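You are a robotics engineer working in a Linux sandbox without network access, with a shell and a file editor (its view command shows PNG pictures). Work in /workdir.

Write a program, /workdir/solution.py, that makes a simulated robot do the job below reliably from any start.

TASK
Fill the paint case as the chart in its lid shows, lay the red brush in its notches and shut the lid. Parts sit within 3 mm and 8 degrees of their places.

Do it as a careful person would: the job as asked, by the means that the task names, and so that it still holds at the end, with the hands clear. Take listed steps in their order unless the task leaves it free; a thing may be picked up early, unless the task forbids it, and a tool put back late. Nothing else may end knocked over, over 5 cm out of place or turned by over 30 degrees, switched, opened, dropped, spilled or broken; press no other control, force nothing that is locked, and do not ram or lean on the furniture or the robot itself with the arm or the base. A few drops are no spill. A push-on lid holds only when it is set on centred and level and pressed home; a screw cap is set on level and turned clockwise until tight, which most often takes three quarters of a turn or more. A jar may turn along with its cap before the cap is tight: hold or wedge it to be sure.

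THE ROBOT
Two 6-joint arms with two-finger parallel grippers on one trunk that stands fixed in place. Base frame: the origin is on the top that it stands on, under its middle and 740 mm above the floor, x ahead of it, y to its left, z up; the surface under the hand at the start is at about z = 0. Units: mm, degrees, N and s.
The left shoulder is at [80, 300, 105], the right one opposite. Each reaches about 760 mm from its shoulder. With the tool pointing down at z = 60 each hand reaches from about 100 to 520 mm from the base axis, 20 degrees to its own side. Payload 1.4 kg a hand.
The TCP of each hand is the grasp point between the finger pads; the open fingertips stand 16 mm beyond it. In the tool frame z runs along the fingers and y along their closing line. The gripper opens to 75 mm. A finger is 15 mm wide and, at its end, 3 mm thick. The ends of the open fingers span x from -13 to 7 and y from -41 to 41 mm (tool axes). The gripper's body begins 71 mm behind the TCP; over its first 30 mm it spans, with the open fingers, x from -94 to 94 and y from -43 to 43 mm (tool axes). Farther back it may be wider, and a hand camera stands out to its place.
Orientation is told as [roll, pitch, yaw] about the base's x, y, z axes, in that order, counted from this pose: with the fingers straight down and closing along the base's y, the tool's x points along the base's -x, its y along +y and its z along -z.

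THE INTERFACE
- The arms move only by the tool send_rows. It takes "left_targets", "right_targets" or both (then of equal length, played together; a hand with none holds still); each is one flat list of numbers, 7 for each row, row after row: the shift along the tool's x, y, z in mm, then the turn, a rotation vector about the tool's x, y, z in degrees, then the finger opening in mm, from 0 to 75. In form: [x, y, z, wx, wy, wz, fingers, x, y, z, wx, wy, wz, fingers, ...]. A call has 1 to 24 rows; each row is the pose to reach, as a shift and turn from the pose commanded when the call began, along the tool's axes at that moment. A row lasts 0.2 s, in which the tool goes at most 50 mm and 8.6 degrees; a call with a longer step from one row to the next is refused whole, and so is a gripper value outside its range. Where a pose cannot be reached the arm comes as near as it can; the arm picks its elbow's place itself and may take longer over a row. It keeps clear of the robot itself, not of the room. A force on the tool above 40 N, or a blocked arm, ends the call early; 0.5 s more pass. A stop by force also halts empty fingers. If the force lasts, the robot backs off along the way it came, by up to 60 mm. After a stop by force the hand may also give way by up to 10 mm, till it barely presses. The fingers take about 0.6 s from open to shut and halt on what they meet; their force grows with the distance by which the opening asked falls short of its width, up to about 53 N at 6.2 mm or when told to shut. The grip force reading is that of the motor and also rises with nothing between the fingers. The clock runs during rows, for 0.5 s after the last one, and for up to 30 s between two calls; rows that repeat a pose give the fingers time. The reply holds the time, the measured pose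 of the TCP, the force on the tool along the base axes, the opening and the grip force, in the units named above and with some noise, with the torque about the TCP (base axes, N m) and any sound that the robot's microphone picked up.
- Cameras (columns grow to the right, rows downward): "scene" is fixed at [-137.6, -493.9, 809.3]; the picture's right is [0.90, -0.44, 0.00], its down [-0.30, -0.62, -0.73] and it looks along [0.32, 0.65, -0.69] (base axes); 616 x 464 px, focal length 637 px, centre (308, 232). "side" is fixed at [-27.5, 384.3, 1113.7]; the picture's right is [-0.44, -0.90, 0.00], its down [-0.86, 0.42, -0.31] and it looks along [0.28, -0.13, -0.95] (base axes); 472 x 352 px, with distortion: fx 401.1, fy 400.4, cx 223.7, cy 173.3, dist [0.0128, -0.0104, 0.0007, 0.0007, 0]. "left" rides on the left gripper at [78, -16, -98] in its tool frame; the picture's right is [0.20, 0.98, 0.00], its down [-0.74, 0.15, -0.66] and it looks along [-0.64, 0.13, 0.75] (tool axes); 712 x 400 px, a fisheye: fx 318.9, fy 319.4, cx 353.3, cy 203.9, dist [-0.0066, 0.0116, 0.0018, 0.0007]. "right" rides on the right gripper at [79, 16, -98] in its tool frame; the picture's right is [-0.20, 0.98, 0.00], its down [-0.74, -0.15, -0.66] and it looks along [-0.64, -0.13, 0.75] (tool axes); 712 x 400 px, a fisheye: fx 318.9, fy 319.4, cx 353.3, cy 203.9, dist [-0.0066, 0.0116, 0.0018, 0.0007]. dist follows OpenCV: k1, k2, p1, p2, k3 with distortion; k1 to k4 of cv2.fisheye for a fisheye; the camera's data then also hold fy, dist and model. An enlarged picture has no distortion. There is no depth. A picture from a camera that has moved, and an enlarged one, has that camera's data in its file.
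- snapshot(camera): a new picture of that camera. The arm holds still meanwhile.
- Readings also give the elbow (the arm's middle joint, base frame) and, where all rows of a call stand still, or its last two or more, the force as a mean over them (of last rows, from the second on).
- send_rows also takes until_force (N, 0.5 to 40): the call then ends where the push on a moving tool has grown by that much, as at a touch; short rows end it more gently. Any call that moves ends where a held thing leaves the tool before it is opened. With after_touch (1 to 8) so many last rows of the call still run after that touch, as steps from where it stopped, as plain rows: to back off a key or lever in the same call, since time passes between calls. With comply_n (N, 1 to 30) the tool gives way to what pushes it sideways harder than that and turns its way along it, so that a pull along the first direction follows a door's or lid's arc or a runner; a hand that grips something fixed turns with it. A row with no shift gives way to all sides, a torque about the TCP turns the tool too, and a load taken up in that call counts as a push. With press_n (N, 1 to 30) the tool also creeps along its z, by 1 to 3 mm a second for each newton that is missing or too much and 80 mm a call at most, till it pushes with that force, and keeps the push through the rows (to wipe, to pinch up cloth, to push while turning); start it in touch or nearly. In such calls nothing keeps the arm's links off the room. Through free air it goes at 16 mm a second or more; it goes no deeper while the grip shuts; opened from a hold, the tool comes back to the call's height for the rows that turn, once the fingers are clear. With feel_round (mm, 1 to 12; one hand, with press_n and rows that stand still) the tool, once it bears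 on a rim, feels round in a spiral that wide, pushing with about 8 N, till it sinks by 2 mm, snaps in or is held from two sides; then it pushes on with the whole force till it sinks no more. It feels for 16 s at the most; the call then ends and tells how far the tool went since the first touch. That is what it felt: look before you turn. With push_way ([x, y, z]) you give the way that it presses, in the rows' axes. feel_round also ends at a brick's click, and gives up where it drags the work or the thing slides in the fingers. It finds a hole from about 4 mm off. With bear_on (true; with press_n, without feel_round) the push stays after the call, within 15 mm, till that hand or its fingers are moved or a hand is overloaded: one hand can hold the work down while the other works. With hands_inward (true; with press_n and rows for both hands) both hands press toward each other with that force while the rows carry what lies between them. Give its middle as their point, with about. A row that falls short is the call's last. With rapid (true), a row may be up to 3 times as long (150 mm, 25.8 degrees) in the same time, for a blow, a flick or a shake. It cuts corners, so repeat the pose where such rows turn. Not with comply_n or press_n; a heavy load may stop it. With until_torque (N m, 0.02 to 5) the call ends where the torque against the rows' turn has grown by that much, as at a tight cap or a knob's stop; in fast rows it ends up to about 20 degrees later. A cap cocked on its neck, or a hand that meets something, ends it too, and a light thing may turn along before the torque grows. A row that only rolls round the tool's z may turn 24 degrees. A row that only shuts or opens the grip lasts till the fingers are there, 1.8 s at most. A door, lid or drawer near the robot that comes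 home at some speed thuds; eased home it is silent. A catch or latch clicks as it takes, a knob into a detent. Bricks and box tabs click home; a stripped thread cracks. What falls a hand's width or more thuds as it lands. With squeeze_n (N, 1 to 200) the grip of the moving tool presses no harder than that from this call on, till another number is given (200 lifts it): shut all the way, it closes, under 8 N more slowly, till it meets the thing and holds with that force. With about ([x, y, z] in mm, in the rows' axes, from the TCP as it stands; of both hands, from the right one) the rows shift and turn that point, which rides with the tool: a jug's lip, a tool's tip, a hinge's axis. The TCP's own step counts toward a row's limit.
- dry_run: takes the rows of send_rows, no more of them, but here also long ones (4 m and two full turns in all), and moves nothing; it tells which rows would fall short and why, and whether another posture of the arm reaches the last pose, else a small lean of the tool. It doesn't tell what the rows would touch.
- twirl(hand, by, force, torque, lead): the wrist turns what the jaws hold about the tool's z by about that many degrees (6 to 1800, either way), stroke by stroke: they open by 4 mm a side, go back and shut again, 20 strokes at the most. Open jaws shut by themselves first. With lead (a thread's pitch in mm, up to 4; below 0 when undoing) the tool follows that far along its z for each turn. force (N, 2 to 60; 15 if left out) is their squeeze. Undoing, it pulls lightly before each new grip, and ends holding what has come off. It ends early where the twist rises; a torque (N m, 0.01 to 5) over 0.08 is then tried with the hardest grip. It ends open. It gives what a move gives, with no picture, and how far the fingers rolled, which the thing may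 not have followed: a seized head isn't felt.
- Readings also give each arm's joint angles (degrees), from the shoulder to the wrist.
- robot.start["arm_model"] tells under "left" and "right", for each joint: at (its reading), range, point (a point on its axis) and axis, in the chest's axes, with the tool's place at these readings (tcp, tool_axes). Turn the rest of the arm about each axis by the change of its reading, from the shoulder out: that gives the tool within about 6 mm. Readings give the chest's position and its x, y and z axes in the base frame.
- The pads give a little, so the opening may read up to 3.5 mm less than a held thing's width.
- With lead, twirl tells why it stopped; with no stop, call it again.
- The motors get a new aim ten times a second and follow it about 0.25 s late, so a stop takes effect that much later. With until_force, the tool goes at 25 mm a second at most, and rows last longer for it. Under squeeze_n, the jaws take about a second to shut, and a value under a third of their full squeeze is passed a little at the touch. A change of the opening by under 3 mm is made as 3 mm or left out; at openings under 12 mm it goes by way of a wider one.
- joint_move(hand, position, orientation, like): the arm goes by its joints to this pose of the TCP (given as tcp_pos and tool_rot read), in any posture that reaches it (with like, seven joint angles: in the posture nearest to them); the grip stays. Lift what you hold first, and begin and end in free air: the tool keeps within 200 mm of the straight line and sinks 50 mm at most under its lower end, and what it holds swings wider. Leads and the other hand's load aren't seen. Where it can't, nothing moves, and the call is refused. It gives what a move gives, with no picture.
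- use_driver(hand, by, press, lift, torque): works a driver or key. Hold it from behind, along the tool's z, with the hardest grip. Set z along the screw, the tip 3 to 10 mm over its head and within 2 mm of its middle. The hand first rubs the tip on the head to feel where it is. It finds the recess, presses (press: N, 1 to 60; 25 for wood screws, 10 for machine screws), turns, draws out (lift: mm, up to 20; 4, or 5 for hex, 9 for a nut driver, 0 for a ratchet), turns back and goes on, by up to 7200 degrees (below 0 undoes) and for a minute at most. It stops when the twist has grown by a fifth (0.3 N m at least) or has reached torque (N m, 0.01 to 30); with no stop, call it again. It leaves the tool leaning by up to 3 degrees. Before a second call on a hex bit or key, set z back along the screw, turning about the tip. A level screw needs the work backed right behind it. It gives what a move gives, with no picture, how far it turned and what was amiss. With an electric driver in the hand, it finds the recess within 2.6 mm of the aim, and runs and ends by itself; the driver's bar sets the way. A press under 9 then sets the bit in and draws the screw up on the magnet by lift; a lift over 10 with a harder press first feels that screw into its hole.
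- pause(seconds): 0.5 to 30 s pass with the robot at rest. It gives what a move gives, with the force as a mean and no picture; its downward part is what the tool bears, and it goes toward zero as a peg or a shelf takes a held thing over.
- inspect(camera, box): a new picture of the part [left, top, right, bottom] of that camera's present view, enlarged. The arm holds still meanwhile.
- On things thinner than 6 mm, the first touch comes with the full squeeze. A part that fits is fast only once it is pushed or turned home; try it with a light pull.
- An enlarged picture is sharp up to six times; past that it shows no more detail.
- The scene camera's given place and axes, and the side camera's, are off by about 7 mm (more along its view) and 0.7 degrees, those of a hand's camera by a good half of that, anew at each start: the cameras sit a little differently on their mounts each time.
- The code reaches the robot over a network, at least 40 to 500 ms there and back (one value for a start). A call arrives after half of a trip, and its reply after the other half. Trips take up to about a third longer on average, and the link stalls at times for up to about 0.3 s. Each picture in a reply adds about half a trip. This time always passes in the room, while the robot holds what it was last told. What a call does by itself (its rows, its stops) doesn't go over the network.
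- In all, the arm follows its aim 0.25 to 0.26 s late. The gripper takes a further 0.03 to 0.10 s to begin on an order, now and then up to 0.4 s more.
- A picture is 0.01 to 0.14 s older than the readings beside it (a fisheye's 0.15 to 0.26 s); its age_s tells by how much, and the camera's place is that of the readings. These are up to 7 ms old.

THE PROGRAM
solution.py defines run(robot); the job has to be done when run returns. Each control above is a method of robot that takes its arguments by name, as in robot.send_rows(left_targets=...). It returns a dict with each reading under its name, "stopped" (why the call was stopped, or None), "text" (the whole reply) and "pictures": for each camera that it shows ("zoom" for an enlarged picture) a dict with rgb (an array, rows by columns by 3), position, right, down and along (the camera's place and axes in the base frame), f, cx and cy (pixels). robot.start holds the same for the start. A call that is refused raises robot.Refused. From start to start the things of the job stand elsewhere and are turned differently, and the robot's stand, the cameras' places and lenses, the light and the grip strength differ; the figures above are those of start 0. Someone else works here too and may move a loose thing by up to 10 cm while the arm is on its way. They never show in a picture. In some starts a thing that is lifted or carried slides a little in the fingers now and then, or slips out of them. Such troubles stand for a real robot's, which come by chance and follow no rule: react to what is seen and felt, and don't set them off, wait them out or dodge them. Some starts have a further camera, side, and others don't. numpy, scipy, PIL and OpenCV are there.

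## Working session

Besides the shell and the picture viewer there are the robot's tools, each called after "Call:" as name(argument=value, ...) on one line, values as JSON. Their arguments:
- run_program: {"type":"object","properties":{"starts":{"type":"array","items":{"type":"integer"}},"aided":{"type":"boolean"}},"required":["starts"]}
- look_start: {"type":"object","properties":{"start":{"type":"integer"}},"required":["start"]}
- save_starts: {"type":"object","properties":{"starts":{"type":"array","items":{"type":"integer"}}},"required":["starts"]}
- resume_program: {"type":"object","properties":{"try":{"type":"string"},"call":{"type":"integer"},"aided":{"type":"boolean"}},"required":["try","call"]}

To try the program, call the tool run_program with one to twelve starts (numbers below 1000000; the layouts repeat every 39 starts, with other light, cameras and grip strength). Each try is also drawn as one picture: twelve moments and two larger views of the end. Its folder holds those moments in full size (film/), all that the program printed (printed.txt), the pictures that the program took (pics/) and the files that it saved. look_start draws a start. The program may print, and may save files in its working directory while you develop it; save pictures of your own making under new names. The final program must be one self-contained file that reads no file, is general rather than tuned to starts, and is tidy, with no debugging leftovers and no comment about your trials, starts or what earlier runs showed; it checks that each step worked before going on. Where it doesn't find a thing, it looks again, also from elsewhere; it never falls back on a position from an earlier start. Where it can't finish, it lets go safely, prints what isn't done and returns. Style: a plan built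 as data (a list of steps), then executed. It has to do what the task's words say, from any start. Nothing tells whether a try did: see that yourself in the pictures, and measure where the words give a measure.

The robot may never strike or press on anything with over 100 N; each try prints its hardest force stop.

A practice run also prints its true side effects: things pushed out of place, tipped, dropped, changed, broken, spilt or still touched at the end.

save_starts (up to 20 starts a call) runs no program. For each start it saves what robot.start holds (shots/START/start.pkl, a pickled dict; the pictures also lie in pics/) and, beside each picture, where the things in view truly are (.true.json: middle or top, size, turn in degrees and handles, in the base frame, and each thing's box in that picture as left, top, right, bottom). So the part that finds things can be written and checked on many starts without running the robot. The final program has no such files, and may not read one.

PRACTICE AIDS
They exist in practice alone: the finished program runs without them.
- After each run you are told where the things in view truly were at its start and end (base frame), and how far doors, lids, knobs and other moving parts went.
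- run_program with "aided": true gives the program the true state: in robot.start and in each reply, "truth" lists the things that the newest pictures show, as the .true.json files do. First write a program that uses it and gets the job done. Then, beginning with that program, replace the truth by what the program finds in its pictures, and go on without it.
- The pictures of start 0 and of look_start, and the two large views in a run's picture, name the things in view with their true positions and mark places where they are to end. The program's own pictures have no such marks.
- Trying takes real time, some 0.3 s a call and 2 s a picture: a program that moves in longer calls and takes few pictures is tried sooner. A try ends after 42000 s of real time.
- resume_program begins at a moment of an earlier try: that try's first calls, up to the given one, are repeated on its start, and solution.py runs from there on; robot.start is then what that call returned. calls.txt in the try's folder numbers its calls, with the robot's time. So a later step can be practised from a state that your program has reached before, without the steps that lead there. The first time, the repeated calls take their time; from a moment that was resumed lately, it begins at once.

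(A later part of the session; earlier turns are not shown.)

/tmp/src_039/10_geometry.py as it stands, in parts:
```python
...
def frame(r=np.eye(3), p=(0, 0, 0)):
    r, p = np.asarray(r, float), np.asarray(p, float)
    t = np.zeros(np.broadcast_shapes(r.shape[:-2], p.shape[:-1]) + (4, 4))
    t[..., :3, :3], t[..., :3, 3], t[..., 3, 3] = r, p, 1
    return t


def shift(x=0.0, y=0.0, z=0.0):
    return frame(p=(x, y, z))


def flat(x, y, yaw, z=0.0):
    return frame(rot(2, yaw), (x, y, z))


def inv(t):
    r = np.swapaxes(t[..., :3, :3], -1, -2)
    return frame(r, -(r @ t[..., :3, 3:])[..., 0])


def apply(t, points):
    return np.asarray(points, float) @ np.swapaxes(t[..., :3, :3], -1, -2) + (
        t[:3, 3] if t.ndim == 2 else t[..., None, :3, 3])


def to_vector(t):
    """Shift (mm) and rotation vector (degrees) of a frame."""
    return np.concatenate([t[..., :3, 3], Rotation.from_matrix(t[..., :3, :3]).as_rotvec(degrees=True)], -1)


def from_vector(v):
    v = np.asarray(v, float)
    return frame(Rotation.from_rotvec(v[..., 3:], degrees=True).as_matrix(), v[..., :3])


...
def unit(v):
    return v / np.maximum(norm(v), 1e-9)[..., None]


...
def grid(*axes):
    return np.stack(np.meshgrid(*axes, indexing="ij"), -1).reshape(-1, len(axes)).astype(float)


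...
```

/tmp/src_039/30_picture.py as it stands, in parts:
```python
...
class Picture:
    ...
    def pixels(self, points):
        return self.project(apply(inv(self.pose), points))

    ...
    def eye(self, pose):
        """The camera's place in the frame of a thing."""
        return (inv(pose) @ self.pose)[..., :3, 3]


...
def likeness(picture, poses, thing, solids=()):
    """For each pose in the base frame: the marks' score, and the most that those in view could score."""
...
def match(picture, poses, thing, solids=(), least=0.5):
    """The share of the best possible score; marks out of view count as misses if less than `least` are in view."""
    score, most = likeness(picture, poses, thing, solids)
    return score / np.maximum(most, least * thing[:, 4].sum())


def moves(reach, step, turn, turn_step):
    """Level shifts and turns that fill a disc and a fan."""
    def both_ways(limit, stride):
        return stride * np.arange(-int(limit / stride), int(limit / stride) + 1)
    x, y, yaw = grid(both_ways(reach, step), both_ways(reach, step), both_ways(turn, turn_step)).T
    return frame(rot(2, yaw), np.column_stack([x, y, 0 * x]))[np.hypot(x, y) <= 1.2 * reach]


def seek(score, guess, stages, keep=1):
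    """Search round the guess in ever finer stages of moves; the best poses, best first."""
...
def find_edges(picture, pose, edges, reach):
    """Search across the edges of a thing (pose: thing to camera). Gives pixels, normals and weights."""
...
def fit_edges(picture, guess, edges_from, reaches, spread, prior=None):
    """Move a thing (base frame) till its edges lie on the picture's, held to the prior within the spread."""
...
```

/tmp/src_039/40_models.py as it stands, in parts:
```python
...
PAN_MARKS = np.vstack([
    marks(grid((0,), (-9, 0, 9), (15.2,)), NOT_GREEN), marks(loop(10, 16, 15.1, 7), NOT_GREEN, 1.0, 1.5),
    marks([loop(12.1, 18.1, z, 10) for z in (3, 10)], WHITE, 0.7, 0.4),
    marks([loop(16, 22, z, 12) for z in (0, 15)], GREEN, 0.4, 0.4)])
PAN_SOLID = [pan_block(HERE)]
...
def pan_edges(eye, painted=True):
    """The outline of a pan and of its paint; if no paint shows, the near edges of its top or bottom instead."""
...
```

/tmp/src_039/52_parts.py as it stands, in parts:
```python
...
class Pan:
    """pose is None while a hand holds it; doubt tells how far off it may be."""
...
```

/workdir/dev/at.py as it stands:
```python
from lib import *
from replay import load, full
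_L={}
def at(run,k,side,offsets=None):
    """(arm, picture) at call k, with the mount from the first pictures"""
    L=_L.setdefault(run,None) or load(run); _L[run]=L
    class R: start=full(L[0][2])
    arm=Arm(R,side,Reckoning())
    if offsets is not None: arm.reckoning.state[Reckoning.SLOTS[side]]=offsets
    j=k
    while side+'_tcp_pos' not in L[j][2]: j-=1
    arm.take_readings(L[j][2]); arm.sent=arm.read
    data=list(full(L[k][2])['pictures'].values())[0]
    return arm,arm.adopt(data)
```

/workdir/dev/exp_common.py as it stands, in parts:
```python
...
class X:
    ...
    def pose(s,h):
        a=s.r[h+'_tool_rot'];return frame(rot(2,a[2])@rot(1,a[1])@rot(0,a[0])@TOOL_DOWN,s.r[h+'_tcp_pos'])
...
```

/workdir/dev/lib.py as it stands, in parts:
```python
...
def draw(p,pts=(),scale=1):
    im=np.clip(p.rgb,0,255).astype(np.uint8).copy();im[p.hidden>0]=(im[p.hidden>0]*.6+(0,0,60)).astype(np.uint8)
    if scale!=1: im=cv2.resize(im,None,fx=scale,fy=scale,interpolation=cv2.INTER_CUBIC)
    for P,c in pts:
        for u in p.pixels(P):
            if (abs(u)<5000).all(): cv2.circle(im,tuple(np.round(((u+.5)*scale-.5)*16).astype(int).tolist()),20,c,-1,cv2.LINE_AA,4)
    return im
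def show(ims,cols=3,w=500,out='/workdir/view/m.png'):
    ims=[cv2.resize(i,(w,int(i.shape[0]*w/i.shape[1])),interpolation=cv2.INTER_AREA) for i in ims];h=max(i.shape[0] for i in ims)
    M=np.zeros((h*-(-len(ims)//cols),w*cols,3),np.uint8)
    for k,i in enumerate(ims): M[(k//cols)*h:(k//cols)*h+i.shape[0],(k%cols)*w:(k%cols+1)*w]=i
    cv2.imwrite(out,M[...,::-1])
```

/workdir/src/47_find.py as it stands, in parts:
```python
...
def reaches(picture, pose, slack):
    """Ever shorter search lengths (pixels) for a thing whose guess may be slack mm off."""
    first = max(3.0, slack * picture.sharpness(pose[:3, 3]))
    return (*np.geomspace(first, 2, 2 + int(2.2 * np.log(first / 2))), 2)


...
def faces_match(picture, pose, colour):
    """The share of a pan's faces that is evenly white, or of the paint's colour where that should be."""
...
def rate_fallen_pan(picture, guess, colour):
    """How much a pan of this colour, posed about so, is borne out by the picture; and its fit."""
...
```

View /workdir/view/m.png

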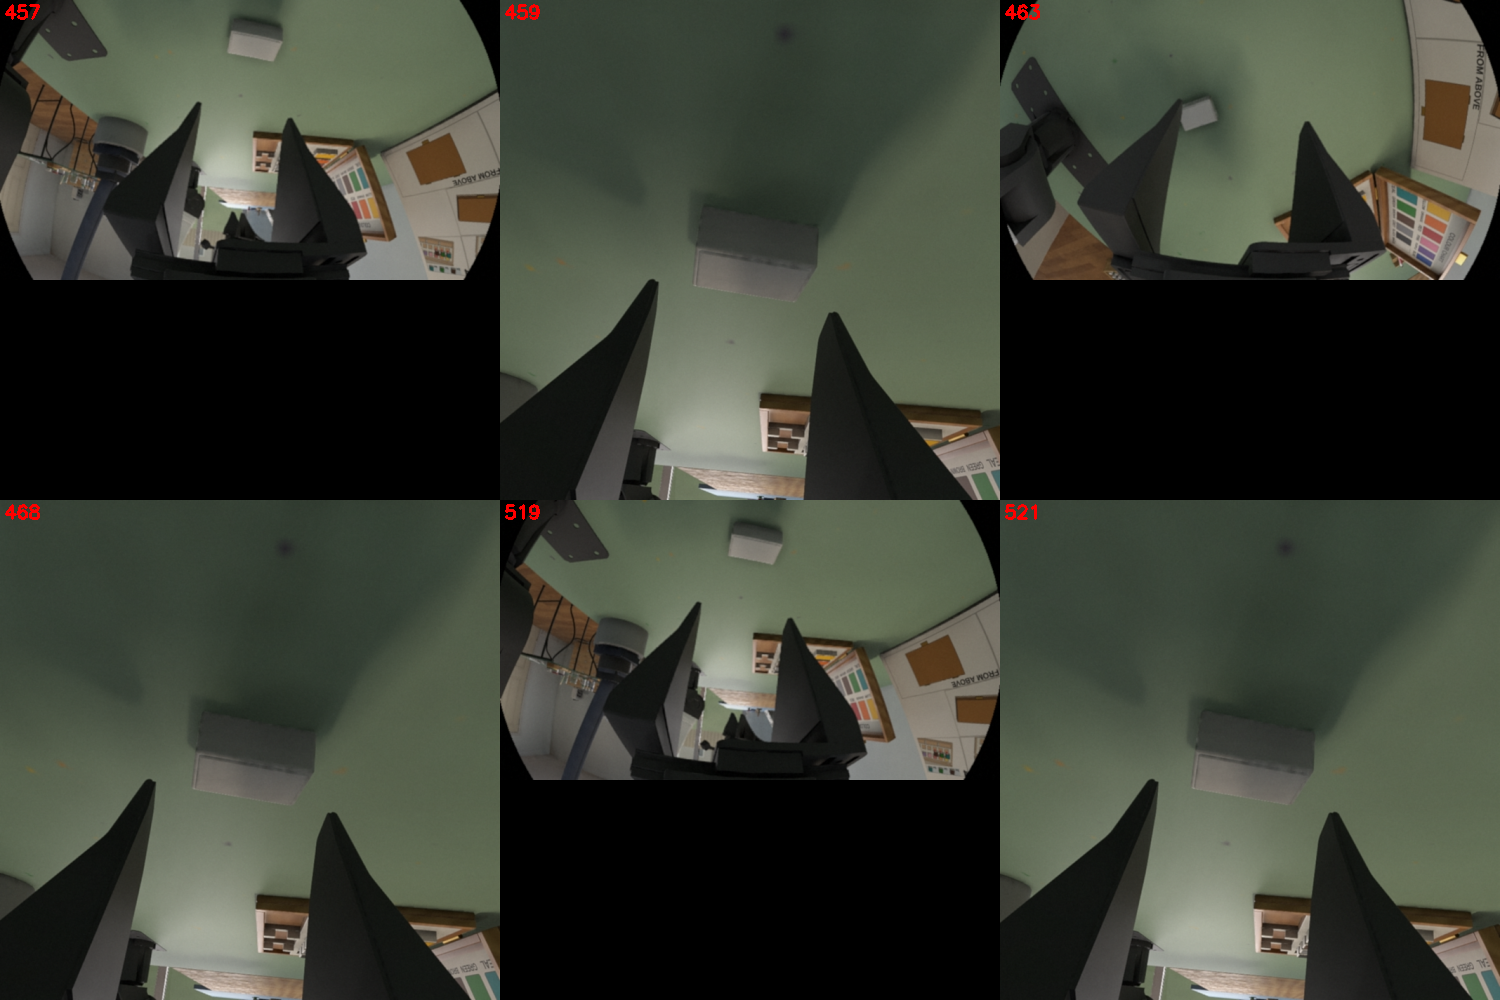

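```bash
cd /workdir; cat src/30_picture.py | sed -n 120,289p; grep -n "def pan_edges" -A22 src/40_models.py; grep -n "spoilt" src/*.py
```

```text
    def hide_balls(self, centres, radii):
        """Mark what balls cover as hidden; their centres are given in the base frame."""
        local = apply(inv(self.pose), centres)
        for at, point, radius in zip(self.project(local), local, radii):
            if np.abs(at).max() < 3000 and point[2] > radius:
                size = self.focal[0] * (radius / (norm(point) if self.model == "fisheye" else point[2]) + self.skew)
                cv2.circle(self.hidden, (int(at[0]), int(at[1])), int(size), 1, -1)

    def sharpness(self, points):
        """Pixels to a millimetre at these points."""
        return self.focal[0] / norm(points - self.pose[:3, 3])

    def doubt(self, points):
        """How far off (mm) a point on the table may be placed by this picture."""
        way = self.pose[:3, 3] - points
        return 3 + self.slack + self.skew * norm(way) ** 2 / np.maximum(way[..., 2], 1)

    def eye(self, pose):
        """The camera's place in the frame of a thing."""
        return (inv(pose) @ self.pose)[..., :3, 3]


# ---------------------------------------------------------------------------
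# Rough search: a thing is a set of marks, rows of point, kind, gain if it matches and loss if not
# ---------------------------------------------------------------------------

def marks(points, kind, gain=1.0, loss=1.0):
    points = np.asarray(points, float).reshape(-1, 3)
    return np.hstack([points, np.tile((kind, gain, loss), (len(points), 1))])


def likeness(picture, poses, thing, solids=()):
    """For each pose in the base frame: the marks' score, and the most that those in view could score."""
    pixels = picture.project(apply(inv(picture.pose) @ poses, thing[:, :3]))
    shown = picture.shows(pixels, 0) & in_sight(thing[:, :3], picture.eye(poses)[..., None, :], solids)
    at = np.where(shown[..., None], pixels + 0.5, 0).astype(int)
    match = picture.kinds[thing[:, 3].astype(int), at[..., 1], at[..., 0]]
    return (shown * (match * (thing[:, 4] + thing[:, 5]) - thing[:, 5])).sum(-1), shown @ thing[:, 4]


def match(picture, poses, thing, solids=(), least=0.5):
    """The share of the best possible score; marks out of view count as misses if less than `least` are in view."""
    score, most = likeness(picture, poses, thing, solids)
    return score / np.maximum(most, least * thing[:, 4].sum())


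def moves(reach, step, turn, turn_step):
    """Level shifts and turns that fill a disc and a fan."""
    def both_ways(limit, stride):
        return stride * np.arange(-int(limit / stride), int(limit / stride) + 1)
    x, y, yaw = grid(both_ways(reach, step), both_ways(reach, step), both_ways(turn, turn_step)).T
    return frame(rot(2, yaw), np.column_stack([x, y, 0 * x]))[np.hypot(x, y) <= 1.2 * reach]


def seek(score, guess, stages, keep=1):
    """Search round the guess in ever finer stages of moves; the best poses, best first."""
    poses = guess.reshape(-1, 4, 4)
    for stage in stages:
        poses = (poses[:, None] @ stage).reshape(-1, 4, 4)
        values = np.concatenate([score(poses[k:k + 2000]) for k in range(0, len(poses), 2000)])
        stride = np.diff(np.unique(np.round(stage[:, 0, 3], 3)), append=np.inf)[0]
        best = []
        while len(best) < keep and values.max() > -np.inf:
            best.append(poses[values.argmax()])
            alike = np.abs(wrap(yaw_of(poses) - yaw_of(best[-1]))) < 25
            values[alike & (norm(poses[:, :2, 3] - best[-1][:2, 3]) < 2.5 * stride)] = -np.inf
        poses = np.array(best)
    return poses


# ---------------------------------------------------------------------------
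# Fine fit: a thing is a set of edges, rows of point, direction, outward direction and kind
# ---------------------------------------------------------------------------

ANY_EDGE, WHITE_ENDS, WHITE_BEGINS, WOOD_ENDS, DARK_ENDS, RED_ENDS = range(6)
EDGE_COLOURS = np.array([(0, 0, 0), (0.4, 0, -1.0), (0.25, 0.4, 0.35), (-0.8, 0.8, 0), (0.3, 0.4, 0.3),
                         (-0.45, 0.85, 0)], np.float32)


def edge_points(a, b, outward, step, kind):
    """Rows along a straight edge, short of its ends."""
    a, b = np.asarray(a, float), np.asarray(b, float)
    count = max(2, int(round(norm(b - a) / step)))
    points = a + np.outer((np.arange(count) + 1.0) / (count + 1), b - a)
    return np.hstack([points, np.tile(np.r_[unit(b - a), outward, kind], (count, 1))])


def outline(low, high, radius, eye, step, kind):
    """Edges along the silhouette of a box with rounded edges."""
    centre, half = np.add(high, low) / 2, np.subtract(high, low) / 2 - radius
    rows = [np.zeros((0, 10))]
    for axis in range(3):
        along, first, second = np.roll(np.eye(3), -axis, 0)
        for u, v in itertools.product((first, -first), (second, -second)):
            middle = centre + (u + v) * half
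            if ((eye - middle) @ u > radius) != ((eye - middle) @ v > radius) and half[axis] > step:
                outward = unit(np.cross(along, eye - middle))
                outward *= np.sign(outward @ (u + v))
                middle = middle + radius * outward
                rows.append(edge_points(middle - along * half, middle + along * half, outward, step, kind))
    return np.vstack(rows)


def find_edges(picture, pose, edges, reach):
    """Search across the edges of a thing (pose: thing to camera). Gives pixels, normals and weights."""
    at = picture.project(apply(pose, edges[:, :3]))
    along = unit(picture.project(apply(pose, edges[:, :3] + 0.3 * edges[:, 3:6])) - at)
    outward = picture.project(apply(pose, edges[:, :3] + 0.3 * edges[:, 6:9])) - at
    normal = along[:, ::-1] * (-1, 1)
    normal *= np.sign((normal * outward).sum(1))[:, None]
    offsets = np.arange(-np.ceil(reach) - 3, np.ceil(reach) + 3.1, 0.5)
    across = at[:, None] + offsets[:, None] * normal[:, None]
    values = sum(picture.sample(across + k * along[:, None]) for k in (-1.5, 0, 1.5)) / 3
    slope = ndimage.gaussian_filter1d(values, 2.0, axis=1, order=1)
    kind = edges[:, 9].astype(int)
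    strength = (slope * EDGE_COLOURS[kind][:, None]).sum(2)
    size = norm(slope) / 2
    strength = np.where((kind == ANY_EDGE)[:, None] | (kind == WHITE_BEGINS)[:, None] & (strength > 0), size, strength)
    inner = strength[:, 1:-1]
    peak = (inner >= strength[:, :-2]) & (inner > strength[:, 2:]) & (np.abs(offsets[1:-1]) <= reach + 0.5)
    score = np.where(peak, inner * np.exp(-0.5 * (offsets[1:-1] / reach) ** 2), 0)
    k, rows = score.argmax(1) + 1, np.arange(len(edges))
    left, middle, right = strength[rows, k - 1], strength[rows, k], strength[rows, k + 1]
    nudge = np.clip(0.5 * (left - right) / np.minimum(left - 2 * middle + right, -1e-6), -1, 1)
    found = at + (offsets[k] + 0.5 * nudge)[:, None] * normal
    weight = ramp(middle / (values.max((1, 2)) + 20), 0.005, 0.015) * (score.max(1) > 0)
    return found, normal, np.where(picture.shows(at, 4), weight * picture.shows(found, 4), np.nan)


@dataclass
class Fit:
    pose: np.ndarray
    found: float = 0.0
    shown: int = 0
    covariance: np.ndarray = None

    @property
    def share(self):
        return self.found / max(self.shown, 1)

    @property
    def merit(self):
        return self.found * self.share


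def fit_edges(picture, guess, edges_from, reaches, spread, prior=None):
    """Move a thing (base frame) till its edges lie on the picture's, held to the prior within the spread."""
    pose = inv(picture.pose) @ guess
    prior = pose if prior is None else inv(picture.pose) @ prior
    stiffness = np.diag(1 / np.square(spread))
    probes = from_vector(np.eye(6) * 0.01)
    for reach in reaches:
        edges = edges_from(inv(pose)[:3, 3])
        found, normal, weight = find_edges(picture, pose, edges, reach)
        shown = ~np.isnan(weight)
        points, found, normal, weight = edges[shown, :3], found[shown], normal[shown], weight[shown]
        scale = max(0.7, reach / 2.5)

        def misses(p):
            return ((picture.project(apply(p, points)) - found) * normal).sum(-1)

        for _ in range(3):
            miss = misses(pose)
            slopes = (misses(pose @ probes) - miss).T / 0.01
            w = weight / (1 + (miss / scale) ** 2) ** 2 / scale ** 2
            information = slopes.T @ (slopes * w[:, None]) + stiffness
            pull = slopes.T @ (w * miss) + stiffness @ to_vector(inv(prior) @ pose)
            pose = pose @ from_vector(-np.linalg.solve(information, pull))
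    return Fit(picture.pose @ pose, weight @ (np.abs(misses(pose)) < 1.2), len(points), np.linalg.inv(information))
30:def pan_edges(eye, painted=True):
31-    """The outline of a pan and of its paint; if no paint shows, the near edges of its top or bottom instead."""
32-    half = np.r_[PAN[:2] / 2, 0]
33-    rows = [outline(-half, half + (0, 0, PAINT_Z[0]), PAN_ROUND, eye, 1.5, ANY_EDGE)]
34-    if eye[2] > PAN[2] and painted:
35-        return np.vstack(rows + [paint_edges(eye, 1.5)])
36-    for outward in FOUR_WAYS:
37-        if (eye - outward * half) @ outward > 0 and not 0 <= eye[2] <= PAN[2]:
38-            middle = outward * half + (0, 0, PAN_ROUND if eye[2] < 0 else PAINT_Z[0] - PAN_ROUND)
39-            along = np.cross(outward, (0, 0, 1)) * (half - 1)
40-            rows.append(edge_points(middle - along, middle + along, outward, 1.5, ANY_EDGE))
41-    return np.vstack(rows)
42-
43-
44-def turned_outline(xs, radii, eye, kind):
45-    """Edges along the silhouette of a body that is round about its x."""
46-    toward, slopes = unit(eye * (0, 1, 1)), np.gradient(radii, xs)
47-    cosines = (radii + slopes * (eye[0] - xs)) / (eye @ toward)
48-    xs, radii, slopes, cosines = (values[np.abs(cosines) < 1, None] for values in (xs, radii, slopes, cosines))
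49-    rows = []
50-    for side in (1, -1):
51-        radial = cosines * toward + side * np.sqrt(1 - cosines ** 2) * np.cross((1, 0, 0), toward)
52-        points, outward = xs * (1, 0, 0) + radii * radial, unit(radial - slopes * (1, 0, 0))
src/20_space.py:11:        self.side, self.offsets, self.spoilt = arm.side, arm.offsets, arm.spoilt
src/20_space.py:51:        for spoilt in self.spoilt:
src/20_space.py:52:            off = to_vector(inv(spoilt) @ tools)
src/50_arm.py:99:        self.load, self.at_lid, self.spoilt = None, None, []
src/60_job.py:36:            arm.spoilt.append(goal)
src/64_lid.py:123:            arm.spoilt.append(scene.case @ fork.at(LID_OPEN)[0])
src/70_survey.py:291:                arm.spoilt.append(arm.tool)
```

```bash
cd /workdir; cat src/20_space.py src/60_job.py; cat dev/lib.py | head -40
```

```text
class Space:
    """The room that one arm has among a set of obstacles, and ways through it."""

    LOW = 45.0
    TRAVEL_GAP = 12.0
    WEIGHTS = np.array([6.0, 1.0, 1.0, 2.0, 3.0, 3.0])

    def __init__(self, arm, obstacles, opening, load=None, other=None):
        self.side, self.offsets, self.spoilt = arm.side, arm.offsets, arm.spoilt
        self.opening, self.load, self.other = opening, load, other
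        self.low = [o for o in obstacles if o.top < self.LOW]
        self.tall = [o for o in obstacles if o.top >= self.LOW]

    def room(self, tools):
        """How many degrees the joints' readings keep from their limits."""
        return joint_room(joints_of(self.side, tools) - self.offsets)

    def gaps(self, tools):
        """Clearance (mm, 30 at most) for each tool frame; -99 where the joints don't reach."""
        tools = np.asarray(tools).reshape(-1, 4, 4)
        q = joints_of(self.side, tools)
        reached = joint_room(q - self.offsets) > 1.5
        result = np.full(len(tools), -99.0)
        if not reached.any():
            return result
        centres, radii = arm_balls(self.side, q[reached], self.opening, self.load)
        lever = norm(centres - apply(tools[reached], [(0, 0, TIP_Z)]))
        radii = radii + 0.045 * np.clip(lever - 20, 0, 300)
        gap = np.minimum(centres[..., 2] - radii, 30.0)
        low = centres[..., 2] - radii < self.LOW + 30
        gap[low] = np.minimum(gap[low], self._distance(self.low, centres[low]) - radii[low])
        gap = np.minimum(gap, self._distance(self.tall + [POLE], centres) - radii)
        outer = len(LINK_BALLS[0]) + len(LINK_BALLS[1]) - 1
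        to_trunk = self._distance(TRUNK, centres[:, outer:])
        close = (to_trunk - radii[:, outer:]).min(-1) < 30
        as_read = arm_balls(self.side, q[reached][close] - self.offsets, self.opening, self.load)[0]
        to_trunk[close] = np.minimum(to_trunk[close], self._distance(TRUNK, as_read[:, outer:]) - 3)
        gap[:, outer:] = np.minimum(gap[:, outer:], to_trunk - radii[:, outer:])
        if self.other is not None:
            near, sizes = self.other
            squared = (centres ** 2).sum(-1)[..., None] + (near ** 2).sum(-1) - 2 * centres @ near.T
            gap = np.minimum(gap, (np.sqrt(np.maximum(squared, 0)) - sizes).min(-1) - radii)
        result[reached] = gap.min(-1)
        return result

    def dislike(self, tools):
        """How like each tool frame is to those at which something has gone wrong."""
        total = np.zeros(len(tools))
        for spoilt in self.spoilt:
            off = to_vector(inv(spoilt) @ tools)
            total += 6 * ramp(norm(off[:, :3]), 70, 40) * ramp(norm(off[:, 3:]), 35, 5)
        return total

    @staticmethod
    def _distance(obstacles, points):
        d = np.full(points.shape[:-1], 999.0)
        for o in obstacles:
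            d = np.minimum(d, o.distance(points))
        return d

    def coordinates(self, tool):
        """Bearing, radius and height about the arm's base; heading off the bearing, pitch and lean."""
        x, y = tool[:2, 3] - arm_base(self.side)[:2]
        bearing = np.degrees(np.arctan2(y, x))
        lean, pitch, yaw = Rotation.from_matrix(tool[:3, :3] @ TOOL_DOWN).as_euler("xyz", degrees=True)
        return np.array([bearing, np.hypot(x, y), tool[2, 3], wrap(yaw - bearing), pitch, lean])

    def tools(self, c):
        c = np.asarray(c, float)
        bearing = np.radians(c[..., 0])
        x, y = arm_base(self.side)[:2]
        place = np.stack([x + c[..., 1] * np.cos(bearing), y + c[..., 1] * np.sin(bearing), c[..., 2]], -1)
        return frame(rot(2, c[..., 0] + c[..., 3]) @ rot(1, c[..., 4]) @ rot(0, c[..., 5]) @ TOOL_DOWN, place)

    def length(self, a, b):
        return norm((b - a) * self.WEIGHTS)

    def steps(self, a, b, step=10.0):
        return np.linspace(a, b, int(self.length(a, b) / step) + 2)

    def way(self, start, goal, rng):
        """Tool frames of a clear way from start to goal, or None. A loaded hand stays level and low if it can."""
        ends = np.array([self.coordinates(start), self.coordinates(goal)])
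        end_gaps = np.minimum(self.gaps(np.array([start, goal])), self.TRAVEL_GAP) - 1.0
        if end_gaps[1] < -8:
            return None

        def free(c):
            need = np.minimum(self.TRAVEL_GAP, (end_gaps + 0.06 * self.length(c[:, None], ends)).min(-1))
            if end_gaps[0] < -50:
                need = np.where(self.length(c, ends[0]) < 30, -100, np.maximum(need, 0))
            return self.gaps(self.tools(c)) >= need

        def clear(a, b):
            return free(self.steps(a, b)).all()

        corners = [ends[0], ends[1]] if clear(*ends) else self._search(ends, free, rng)
        if corners is None:
            return None
        for _ in range(30 if len(corners) > 2 else 0):
            dense = np.vstack([self.steps(a, b, 30)[:-1] for a, b in zip(corners, corners[1:])] + [corners[-1]])
            owner = np.concatenate([[k] * (len(self.steps(a, b, 30)) - 1)
                                    for k, (a, b) in enumerate(zip(corners, corners[1:]))] + [[len(corners) - 1]])
            i, j = sorted(rng.integers(len(dense), size=2))
            if owner[j] > owner[i] and clear(dense[i], dense[j]):
                corners = corners[:owner[i] + 1] + [dense[i], dense[j]] + corners[owner[j] + 1:]
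        return self.tools(np.vstack([self.steps(a, b, 15)[1:] for a, b in zip(corners, corners[1:])]))

    def _search(self, ends, free, rng):
        """Grow a tree from either end until the two meet."""
        trees = [[(ends[0], None)], [(ends[1], None)]]

        def grow(tree, target):
            k = int(np.argmin(self.length(np.array([c for c, _ in tree]), target)))
            steps = self.steps(tree[k][0], target)
            ok = free(steps)
            n = len(ok) if ok.all() else int(np.argmin(ok))
            for c in [*steps[6:n - 1:8], *(steps[n - 1:n] if n > 1 else [])]:
                tree.append((c, k))
                k = len(tree) - 1
            return k, ok.all()

        def branch(tree, k):
            return [] if k is None else branch(tree, tree[k][1]) + [tree[k][0]]

        low, high = ends.min(0), ends.max(0)
        for attempt in range(400):
            width = min(1.0, 0.25 + attempt / 80)
            loose = width if self.load is None else min(1.0, attempt / 140)
            below = np.array([25, 60 + 200 * width, 0, 60 * width, 45 * loose, 30 * loose])
            above = np.array([25, 120 * width, 30 + 200 * (width if self.load is None else width ** 2),
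                              60 * width, 15 * loose, 30 * loose])
            targets = rng.uniform(np.maximum(low - below, (-150, 110, 0, -125, -70, -70)), high + above, (12, 6))
            targets = targets[free(targets)]
            if len(targets):
                first = attempt % 2
                i, _ = grow(trees[first], targets[0])
                j, met = grow(trees[1 - first], trees[first][i][0])
                if met:
                    corners = branch(trees[first], i) + branch(trees[1 - first], j)[::-1]
                    return corners[::-1] if first else corners
        return None


# ---------------------------------------------------------------------------
# Getting about and looking round
# ---------------------------------------------------------------------------

def other(side):
    return "right" if side == "left" else "left"


def shifted(before, after, period=360):
    return norm(before[:2, 3] - after[:2, 3]) > 16 or abs(wrap(yaw_of(before) - yaw_of(after), period)) > 9


class Rig:
    """The two arms and the cameras in the scene."""

    def __init__(self, robot):
        self.robot, self.rng = robot, np.random.default_rng(0)
        self.reckoning = Reckoning()
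        self.arms = {side: Arm(robot, side, self.reckoning) for side in SIDE}
        self.scene = Scene([arm.shadow() for arm in self.arms.values()] + [block(HERE, (-50, -50, 0), (50, 50, 1))])
        self.fixed = {name: Picture(data) for name, data in robot.start["pictures"].items() if name not in SIDE}

    def space(self, arm, opening, without=None, other_at=None, loaded=True):
        """The room for an arm; other_at is a tool frame at which to imagine the other arm."""
        mate = self.arms[other(arm.side)]
        return Space(arm, self.scene.obstacles(without), opening, arm.load_balls() if loaded else None,
                     mate.balls(other_at))

    def travel(self, arm, goal, opening=None, wary=False):
        """Go to a tool frame by a clear way. If wary, stop short of it to see that the case has stayed put."""
        opening = arm.opening if opening is None else opening
        way = self.space(arm, arm.width if arm.load else max(opening, arm.opening)).way(arm.aim, goal, self.rng)
        if way is None:
            arm.spoilt.append(goal)
            raise Blocked(f"no clear way for the {arm.side} arm")
        pace = 2.0 if arm.load else 3.5
        far = np.flatnonzero(norm(way[:, :3, 3] - goal[:3, 3]) > 90)
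        if wary and len(far) > 3:
            arm.move(way[:far[-1] + 1], opening, pace)
            case, way = self.scene.case, way[far[-1] + 1:]
            self.glance(arm)
            if shifted(case, self.scene.case):
                raise Moved("the case")
        arm.move(way, opening, pace)

    def berth(self, arm):
        """A place near its own base where an arm is out of the way."""
        space = Space(arm, self.scene.obstacles(), OPEN)
        out = SIDE[arm.side]
        tools = space.tools([(bearing * out, radius, z, 0, pitch, 0) for bearing in (30, 10, -10, -30)
                             for radius in (190, 240) for z, pitch in ((130, -10), (205, -25))])
        return tools[np.argmax(np.minimum(space.gaps(tools), 20) - 0.1 * np.arange(len(tools)))]

    def go_to_berth(self, arm):
        berth = self.berth(arm)
        if norm(arm.aim[:3, 3] - berth[:3, 3]) > 10 or norm(to_vector(inv(arm.aim) @ berth)[3:]) > 5:
            self.travel(arm, berth)

    def park(self, arm):
        """Take an arm to its berth; if the other one is in the way, that goes to its own first."""
        mate = self.arms[other(arm.side)]
        try:
            self.go_to_berth(arm)
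        except Blocked:
            if mate.at_lid is not None:
                raise
            self.go_to_berth(mate)
            self.go_to_berth(arm)

    def hide_robot(self, picture, looking=None):
        for arm in self.arms.values():
            centres, radii = arm.balls()
            count = sum(map(len, LINK_BALLS[:2])) if arm is looking else len(radii)
            picture.hide_balls(centres[:count], np.maximum(radii[:count], 9))
        for post in POSTS:
            centres = line(post.a, post.b, 20)
            picture.hide_balls(centres, np.full(len(centres), post.radius))
        return picture

    def glance(self, arm):
        """Take in a wide picture from a hand's camera."""
        picture = self.hide_robot(arm.glance(), arm)
        if arm.load:
            arm.hide_load(picture, 6.0)
        return picture, self.scene.take_in(picture, arm)

    def zoom_fixed(self, name, middle, reach):
        """Take in a fixed camera's enlarged picture of a square on the table, if that is in its view."""
        lens = self.fixed[name]
        pixels = lens.pixels(middle + grid((-reach, reach), (-reach, reach), (0, 30)))
        low, high = np.clip(pixels.min(0), 0, lens.size), np.clip(pixels.max(0), 0, lens.size)
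        if (high - low).min() > 25 and np.abs(pixels).max() < 5000:
            zoom = self.robot.inspect(camera=name, box=np.r_[low, high].astype(int).tolist())["pictures"]["zoom"]
            self.scene.take_in(self.hide_robot(Picture(zoom, lens.gain)))

    def scan_fixed(self):
        """Go over the table with the fixed cameras wherever something may still be hiding."""
        for name, lens in self.fixed.items():
            picture = self.hide_robot(Picture(self.robot.snapshot(camera=name)["pictures"][name], lens.gain))
            self.scene.take_in(picture)
            tiles = list(grid((20, 290, 540), (-420, -140, 140, 420), (0,)))
            while tiles and not self.scene.complete():
                places, weights = self.scene.hiding_places()
                weights = weights * picture.shows(picture.pixels(places)) * (self.scene.table.at(
                    self.scene.table.to_edge, places) > 0) * in_sight(places, picture.pose[:3, 3], self.scene.lid_blocks())
                gains = [weights @ (np.abs(places - tile)[:, :2].max(1) < 150) for tile in tiles]
                if max(gains) < 1.0:
                    break
                self.zoom_fixed(name, tiles.pop(int(np.argmax(gains))), 175)

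    def view(self, places, weights, normal=(0, 0, 1), least=0.5, sides=tuple(SIDE), near=330, square=0.6, most=1.0):
        """Move a hand to where its camera sees most of the places, and take that in. Gives the arm, or None.

        A place counts in full from within `near`, if the line of sight's cosines to its normal and to the camera's axis
        are about as high as `square`, the first no higher than `most`.
        """
        if len(places) > 350:
            chosen = self.rng.choice(len(places), 350, p=weights / weights.sum())
            places, weights = places[chosen], np.full(350, weights.sum() / 350)
        offers = []
        for arm in (self.arms[side] for side in sides if not self.arms[side].load and self.arms[side].at_lid is None):
            space = self.space(arm, OPEN)
            options = self.rng.uniform((-130, 130, 70, -118, -60, -40), (130, 620, 330, 118, 15, 40), (4000, 6))
            options = options[space.room(space.tools(options)) > 8]
            cameras = space.tools(options) @ arm.mount
            way = cameras[:, None, :3, 3] - places
            facing = (unit(way) * normal).sum(-1)
            worth = (arm.lens.shows(arm.lens.project(apply(inv(cameras), places)), 30) * ramp(norm(way), 2 * near, near)
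                     * ramp(facing, square - 0.4, square) * ramp(facing, most + 0.1, most)
                     * ramp(-(unit(way) * cameras[:, None, :3, 2]).sum(-1), square - 0.5, square - 0.1)
                     * in_sight(places, cameras[:, None, :3, 3], self.scene.lid_blocks()[:1])) @ weights
            rating = worth / (1 + space.length(options, space.coordinates(arm.aim)) / 2500)
            best = np.argsort(-rating)[:200]
            best = best[(space.gaps(space.tools(options[best])) > 18) & (worth[best] > least)]
            offers += [(rating[k], arm, space, space.tools(options[k])) for k in best[:3]]
        for _, arm, space, tool in sorted(offers, key=lambda offer: -offer[0]):
            way = space.way(arm.aim, tool, self.rng)
            if way is not None:
                arm.move(way, OPEN, pace=3.5)
                self.glance(arm)
                return arm
        return None

    def look_where_it_fell(self):
        """Look closely, from one side after another, round the place where a part was lost."""
        scene = self.scene
        for n in range(7):
            if scene.fallen is None or scene.complete():
                break
            middle, steps = scene.fallen.pose[:3, 3] * (1, 1, 0), np.linspace(-1, 1, 5) * (50 + 15 * n)
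            normal = rot(2, 137 * n) @ rot(1, 22) @ (0, 0, 1)
            arm = self.view(middle + grid(steps, steps, (15,)), np.ones(25), normal, near=230, square=0.95)
            for half_width in (130, 200) if arm else ():
                if isinstance(scene.fallen, Pan):
                    picture = self.hide_robot(arm.look(middle, half_width), arm)
                    scene.track_fallen_pan(picture, max(0.78 - 0.06 * n, 0.52))
        scene.missed, scene.fallen = scene.fallen or scene.missed, None

    def look_again(self, found):
        """Search afresh for something that is not where it was."""
        scene = self.scene
        scene.table.unseen = np.maximum(scene.table.unseen, 0.15)
        self.scan_fixed()
        self.search(found, 8)
        if not found():
            scene.fallen, scene.missed = scene.missed, None
            self.look_where_it_fell()

    def search(self, found, views):
        for _ in range(views):
            if found() or not self.view(*self.scene.hiding_places()):
                break
import sys,glob,pickle,time,json,os
sys.path.insert(0,'/workdir/dev')
dbg=lambda *a:None
for f in sorted(glob.glob('/workdir/src/*.py')): exec(compile(open(f).read(),f,'exec'))
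np.set_printoptions(precision=2,suppress=True,linewidth=190)
def rpose(r,h):
    a=r[h+'_tool_rot'];return frame(rot(2,a[2])@rot(1,a[1])@rot(0,a[0])@TOOL_DOWN,r[h+'_tcp_pos'])
def loadlog(run): return pickle.load(open(glob.glob(f'/workdir/runs/{run}*')[0]+'/log.pkl','rb'))
def hide_hand0(p,T,w,grow=20):
    C=inv(p.pose)@T
    for s in(1,-1):
        for a,b in zip(FINGER,FINGER[1:]):
            pts=np.array([(x,s*(w/2+y),z) for z,f,bk,t in(a,b) for x in(f,bk) for y in(0,t)]);p.hide(apply(C,pts),grow)
    p.hide(apply(C,grid((-96,15),(-60,60),(-55,-75))),grow)
def draw(p,pts=(),scale=1):
    im=np.clip(p.rgb,0,255).astype(np.uint8).copy();im[p.hidden>0]=(im[p.hidden>0]*.6+(0,0,60)).astype(np.uint8)
    if scale!=1: im=cv2.resize(im,None,fx=scale,fy=scale,interpolation=cv2.INTER_CUBIC)
    for P,c in pts:
        for u in p.pixels(P):
            if (abs(u)<5000).all(): cv2.circle(im,tuple(np.round(((u+.5)*scale-.5)*16).astype(int).tolist()),20,c,-1,cv2.LINE_AA,4)
    return im
def show(ims,cols=3,w=500,out='/workdir/view/m.png'):
    ims=[cv2.resize(i,(w,int(i.shape[0]*w/i.shape[1])),interpolation=cv2.INTER_AREA) for i in ims];h=max(i.shape[0] for i in ims)
    M=np.zeros((h*-(-len(ims)//cols),w*cols,3),np.uint8)
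    for k,i in enumerate(ims): M[(k//cols)*h:(k//cols)*h+i.shape[0],(k%cols)*w:(k%cols+1)*w]=i
    cv2.imwrite(out,M[...,::-1])
```

```bash
cd /workdir/dev; cat > t60.py <<'E'
from at import *
for k in (459,468,477,486,497,508,521):
    arm,p=at('39_137',k,'left',np.array([1.4,.9,-1,.8,.1,-.6]))
    pan=Pan(flat(239,229,81),5.0,[(4,np.array([.86,.83,.79]))])
    stages=[moves(9,3,10,5),moves(2,1,4,2)]
    g=seek(lambda poses: likeness(p,poses,PAN_MARKS,PAN_SOLID)[0],pan.pose,stages)[0]
    out=[]
    for painted in (True,False):
        fs=[fit_edges(p,gg,partial(pan_edges,painted=painted),reaches(p,gg,s),(5,5,5,3,3,4)) for gg in (g,pan.pose) for s in (2.5,4.5)]
        f=max(fs,key=lambda f:f.share); out.append('%.2f/%d'%(f.share,f.shown))
    r,ff=max((rate_fallen_pan(p,gg,pan.colour) for gg in (g,f.pose)),key=lambda t:t[0])
    print(k,out,to_vector(f.pose),'round %.2f'%r,'faces %.2f'%faces_match(p,f.pose,pan.colour), match(p,f.pose[None],PAN_MARKS,PAN_SOLID))
    if k==459:
        e=pan_edges(p.eye(f.pose),False)
        fd,n,w=find_edges(p,inv(p.pose)@f.pose,e,2)
        im=draw(p,[(apply(f.pose,e[w>.5,:3]),(0,255,0)),(apply(f.pose,e[~(w>.5),:3]),(255,0,0))],3)
        c=p.pixels(f.pose[:3,3]).astype(int)*3
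        show([np.clip(im[c[1]-300:c[1]+400,c[0]-400:c[0]+400]*1.6,0,255).astype(np.uint8)],1,900)
E
OMP_NUM_THREADS=1 python t60.py
```

```text
459 ['0.43/164', '0.55/115'] [238.55 228.64   0.47   2.87   0.73  81.2 ] round 0.00 faces 0.99 [0.59]
468 ['0.44/164', '0.51/115'] [238.42 226.43   0.13   0.22   0.98  80.46] round 0.00 faces 1.00 [0.39]
477 ['0.45/164', '0.49/115'] [238.75 226.81   0.08   0.27   0.73  80.56] round 0.00 faces 1.00 [0.38]
486 ['0.45/164', '0.53/115'] [238.28 227.05   0.5    2.55   0.46  80.85] round 0.00 faces 0.99 [0.52]
497 ['0.43/164', '0.54/115'] [238.2  227.29   0.56   2.88   0.79  80.69] round 0.00 faces 0.99 [0.63]
508 ['0.45/164', '0.49/115'] [238.9  227.09   0.41   1.84  -0.11  80.57] round 0.00 faces 0.99 [0.47]
521 ['0.43/164', '0.50/115'] [238.71 226.62   0.21  -0.     0.89  80.39] round 0.00 faces 1.00 [0.48]
```

View /workdir/view/m.png

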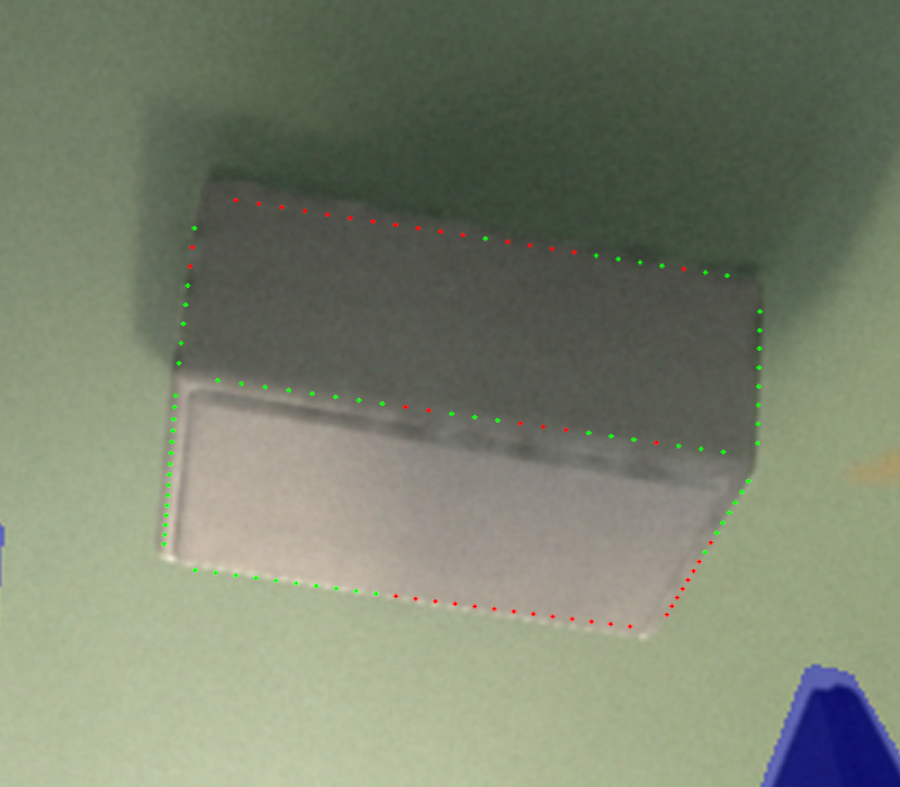

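```bash
cd /workdir/dev; cat > t60.py <<'E'
from at import *
for k in (459,468,486,521):
    arm,p=at('39_137',k,'left',np.array([1.4,.9,-1,.8,.1,-.6]))
    pan=Pan(flat(239,229,81),5.0,[(4,np.array([.86,.83,.79]))])
    stages=[moves(9,3,10,5),moves(2,1,4,2)]
    g=seek(lambda poses: likeness(p,poses,PAN_MARKS,PAN_SOLID)[0],pan.pose,stages)[0]
    print(k,'seek',to_vector(g),'cam',p.pose[:3,3])
    for d in (-8,-4,0,4,8,12):
      out=[]
      for painted in (True,False):
        n=frame(p=d*unit(p.pose[:3,3]-g[:3,3]))
        fs=[fit_edges(p,n@gg,partial(pan_edges,painted=painted),reaches(p,gg,s),(5,5,5,3,3,4)) for gg in (g,pan.pose) for s in (1.5,2.5,4.5)]
        f=max(fs,key=lambda f:f.share); out.append('%.2f/%d'%(f.share,f.shown))
      print('  ',d,out,to_vector(f.pose))
E
OMP_NUM_THREADS=1 python t60.py
```

```text
459 seek [239. 229.   0.   0.   0.  78.] cam [244.72 348.98  84.43]
   -8 ['0.43/164', '0.54/115'] [238.56 228.58   0.45   2.8    0.77  81.18]
   -4 ['0.43/164', '0.55/115'] [238.56 228.63   0.47   2.83   0.73  81.23]
   0 ['0.43/164', '0.55/115'] [238.55 228.64   0.47   2.87   0.73  81.2 ]
   4 ['0.43/164', '0.55/115'] [238.53 228.59   0.44   2.95   0.86  81.02]
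   8 ['0.43/164', '0.54/115'] [238.52 228.63   0.46   3.03   0.85  81.03]
   12 ['0.43/164', '0.55/115'] [238.55 228.69   0.5    2.97   0.75  81.16]
468 seek [238.84 228.01   0.     0.     0.    79.  ] cam [244.17 350.48  84.9 ]
   -8 ['0.44/164', '0.51/115'] [238.42 226.39   0.11   0.2    0.99  80.45]
   -4 ['0.44/164', '0.55/115'] [238.42 226.36  -0.13  -2.56   3.91  80.83]
   0 ['0.44/164', '0.56/115'] [238.44 226.43  -0.09  -2.57   3.81  80.97]
   4 ['0.44/164', '0.57/115'] [238.43 226.44  -0.07  -2.29   3.66  80.77]
   8 ['0.44/164', '0.52/115'] [238.43 226.51   0.17   0.23   0.92  80.56]
   12 ['0.44/164', '0.54/115'] [240.08 235.17   5.11   3.05  -2.24  80.49]
486 seek [238.   228.98   0.     0.     0.    93.  ] cam [243.53 350.24  85.94]
   -8 ['0.45/164', '0.54/115'] [238.46 225.95  -0.15  -2.14   3.25  80.56]
   -4 ['0.45/164', '0.55/115'] [238.46 225.94  -0.14  -1.99   3.13  80.45]
   0 ['0.48/164', '0.54/115'] [238.46 225.99  -0.13  -2.13   3.24  80.58]
   4 ['0.45/164', '0.54/115'] [238.47 226.02  -0.11  -2.1    3.2   80.59]
   8 ['0.46/164', '0.53/115'] [238.28 227.1    0.52   2.59   0.47  80.87]
   12 ['0.46/164', '0.53/115'] [238.24 227.22   0.53   2.82   0.59  80.92]
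521 seek [238.84 228.01   0.     0.     0.    79.  ] cam [243.59 350.72  85.21]
   -8 ['0.43/164', '0.52/115'] [238.7  226.39  -0.07  -2.02   3.04  80.44]
   -4 ['0.44/164', '0.55/115'] [238.68 226.28  -0.19  -2.91   4.05  80.56]
   0 ['0.43/164', '0.55/115'] [238.67 226.3   -0.18  -2.87   4.05  80.53]
   4 ['0.43/164', '0.55/115'] [238.67 226.33  -0.17  -2.84   4.03  80.53]
   8 ['0.43/164', '0.54/115'] [238.51 227.54   0.63   2.44   0.63  80.74]
   12 ['0.44/164', '0.55/115'] [238.5  227.58   0.64   2.45   0.68  80.78]
```

```bash
cd /workdir/dev; cat > t60.py <<'E'
from at import *
for k in (459,521):
    arm,p=at('39_137',k,'left',np.array([1.4,.9,-1,.8,.1,-.6]))
    g=flat(238.6,227,80.5)
    res=[]
    for d in (-8,-4,0,4,8,12,16):
      for t in grid((-6,0,6),(-6,0,6)):
        n=frame(p=d*unit(p.pose[:3,3]-g[:3,3]))
        gg=n@g@shift(z=7)@from_vector([0,0,0,*t,0])@shift(z=-7)
        for painted in (True,False):
          f=fit_edges(p,gg,partial(pan_edges,painted=painted),reaches(p,gg,2.5),(10,10,10,8,8,8))
          res.append((f.share,painted,d,t,f))
    res.sort(key=lambda r:-r[0])
    for r in res[:4]+[r for r in res if r[1]][:2]: print(k,'%.2f'%r[0],r[1:4],r[4].shown,to_vector(r[4].pose),to_vector(inv(g)@r[4].pose))
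    f=res[0][4]
    e=pan_edges(p.eye(f.pose),False)
    fd,n,w=find_edges(p,inv(p.pose)@f.pose,e,2)
    print(np.round(w,1))
im=draw(p,[(apply(f.pose,e[w>.5,:3]),(0,255,0)),(apply(f.pose,e[~(w>.5),:3]),(255,0,0))],3)
c=p.pixels(f.pose[:3,3]).astype(int)*3
show([np.clip(im[c[1]-300:c[1]+400,c[0]-400:c[0]+400]*1.6,0,255).astype(np.uint8)],1,900)
E
OMP_NUM_THREADS=1 python t60.py
```

```text
459 0.58 (False, 8, array([6., 6.])) 130 [238.41 228.51   0.4    3.52   1.24  80.56] [ 1.45  0.44  0.4   3.21 -1.22  0.09]
459 0.58 (False, 12, array([6., 6.])) 130 [238.41 228.51   0.4    3.52   1.24  80.56] [ 1.46  0.44  0.4   3.21 -1.22  0.09]
459 0.58 (False, 0, array([6., 6.])) 130 [238.41 228.5    0.4    3.52   1.24  80.56] [ 1.45  0.44  0.4   3.2  -1.22  0.09]
459 0.58 (False, 4, array([6., 6.])) 130 [238.41 228.5    0.4    3.52   1.24  80.56] [ 1.45  0.44  0.4   3.21 -1.22  0.09]
459 0.43 (True, 0, array([0., 6.])) 164 [238.56 229.65   1.28   0.2    1.    80.46] [ 2.6   0.48  1.28  0.73  0.58 -0.04]
459 0.43 (True, 16, array([-6.,  0.])) 164 [238.56 229.66   1.29   0.2    0.98  80.47] [ 2.62  0.48  1.29  0.72  0.57 -0.03]
[1.  0.9 0.2 1.  1.  1.  1.  1.  1.  1.  1.  0.1 0.3 0.7 1.  0.1 0.2 0.1 0.3 0.3 0.3 0.2 0.5 0.3 0.9 1.  1.  1.  1.  1.  0.  0.  0.1 0.2 0.3 0.5 0.3 0.1 0.2 0.4 0.4 0.4 0.4 0.6 0.9 0.9 1.
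 1.  0.8 1.  1.  1.  0.9 0.6 0.7 0.1 0.6 0.9 0.6 0.7 0.  0.3 0.4 0.5 0.9 0.  0.  0.  0.  0.  0.  0.  0.  0.  0.2 0.  1.  1.  1.  1.  1.  1.  1.  1.  0.9 1.  1.  1.  1.  1.  1.  1.  1.  1.
 1.  1.  0.9 1.  0.5 1.  0.1 0.2 0.7 0.7 0.8 0.3 0.4 0.5 1.  1.  0.5 0.1 0.5 1.  1.  1.  1.  1.  1.  1.  1.  1.  1.  1.  1.  1.  1.  1.  1.  1. ]
521 0.60 (False, -4, array([ 0., -6.])) 115 [238.83 227.29   1.1    4.3   -4.06  80.15] [ 0.32 -0.18  1.1   0.6  -5.41 -0.29]
521 0.60 (False, 8, array([ 6., -6.])) 115 [238.84 227.35   1.13   4.32  -4.07  80.14] [ 0.39 -0.18  1.13  0.62 -5.43 -0.29]
521 0.60 (False, 0, array([ 0., -6.])) 115 [238.83 227.31   1.11   4.3   -4.07  80.15] [ 0.34 -0.18  1.11  0.6  -5.42 -0.29]
521 0.60 (False, 8, array([-6., -6.])) 115 [238.84 227.34   1.13   4.3   -4.08  80.16] [ 0.38 -0.18  1.13  0.6  -5.42 -0.28]
521 0.44 (True, -8, array([-6.,  6.])) 164 [238.46 228.88   1.38   0.05   0.82  80.5 ] [ 1.83  0.45  1.38  0.52  0.54 -0.  ]
521 0.44 (True, 16, array([6., 6.])) 164 [238.46 228.9    1.39   0.07   0.83  80.48] [ 1.85  0.45  1.39  0.54  0.54 -0.02]
[1.  1.  1.  1.  1.  1.  1.  1.  1.  1.  1.  1.  1.  1.  1.  0.1 0.4 0.4 0.3 0.3 0.5 0.7 0.4 0.  0.  0.  0.  0.  0.  0.  1.  0.9 0.8 0.9 0.7 0.4 0.4 0.5 0.5 0.7 0.6 0.8 1.  1.  1.  1.  1.
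 1.  1.  1.  1.  1.  1.  0.  0.  0.1 0.  0.  0.  0.  0.  0.  0.  0.  0.  0.  0.  0.  0.  0.  0.  0.  0.  0.  0.  0.  0.1 1.  0.9 0.8 1.  0.1 0.4 0.9 1.  1.  1.  1.  1.  1.  1.  1.  1.  1.
 1.  1.  1.  1.  1.  1.  1.  1.  1.  1.  1.  1.  1.  1.  1.  1.  1.  1.  1.  1.  0.8]
```

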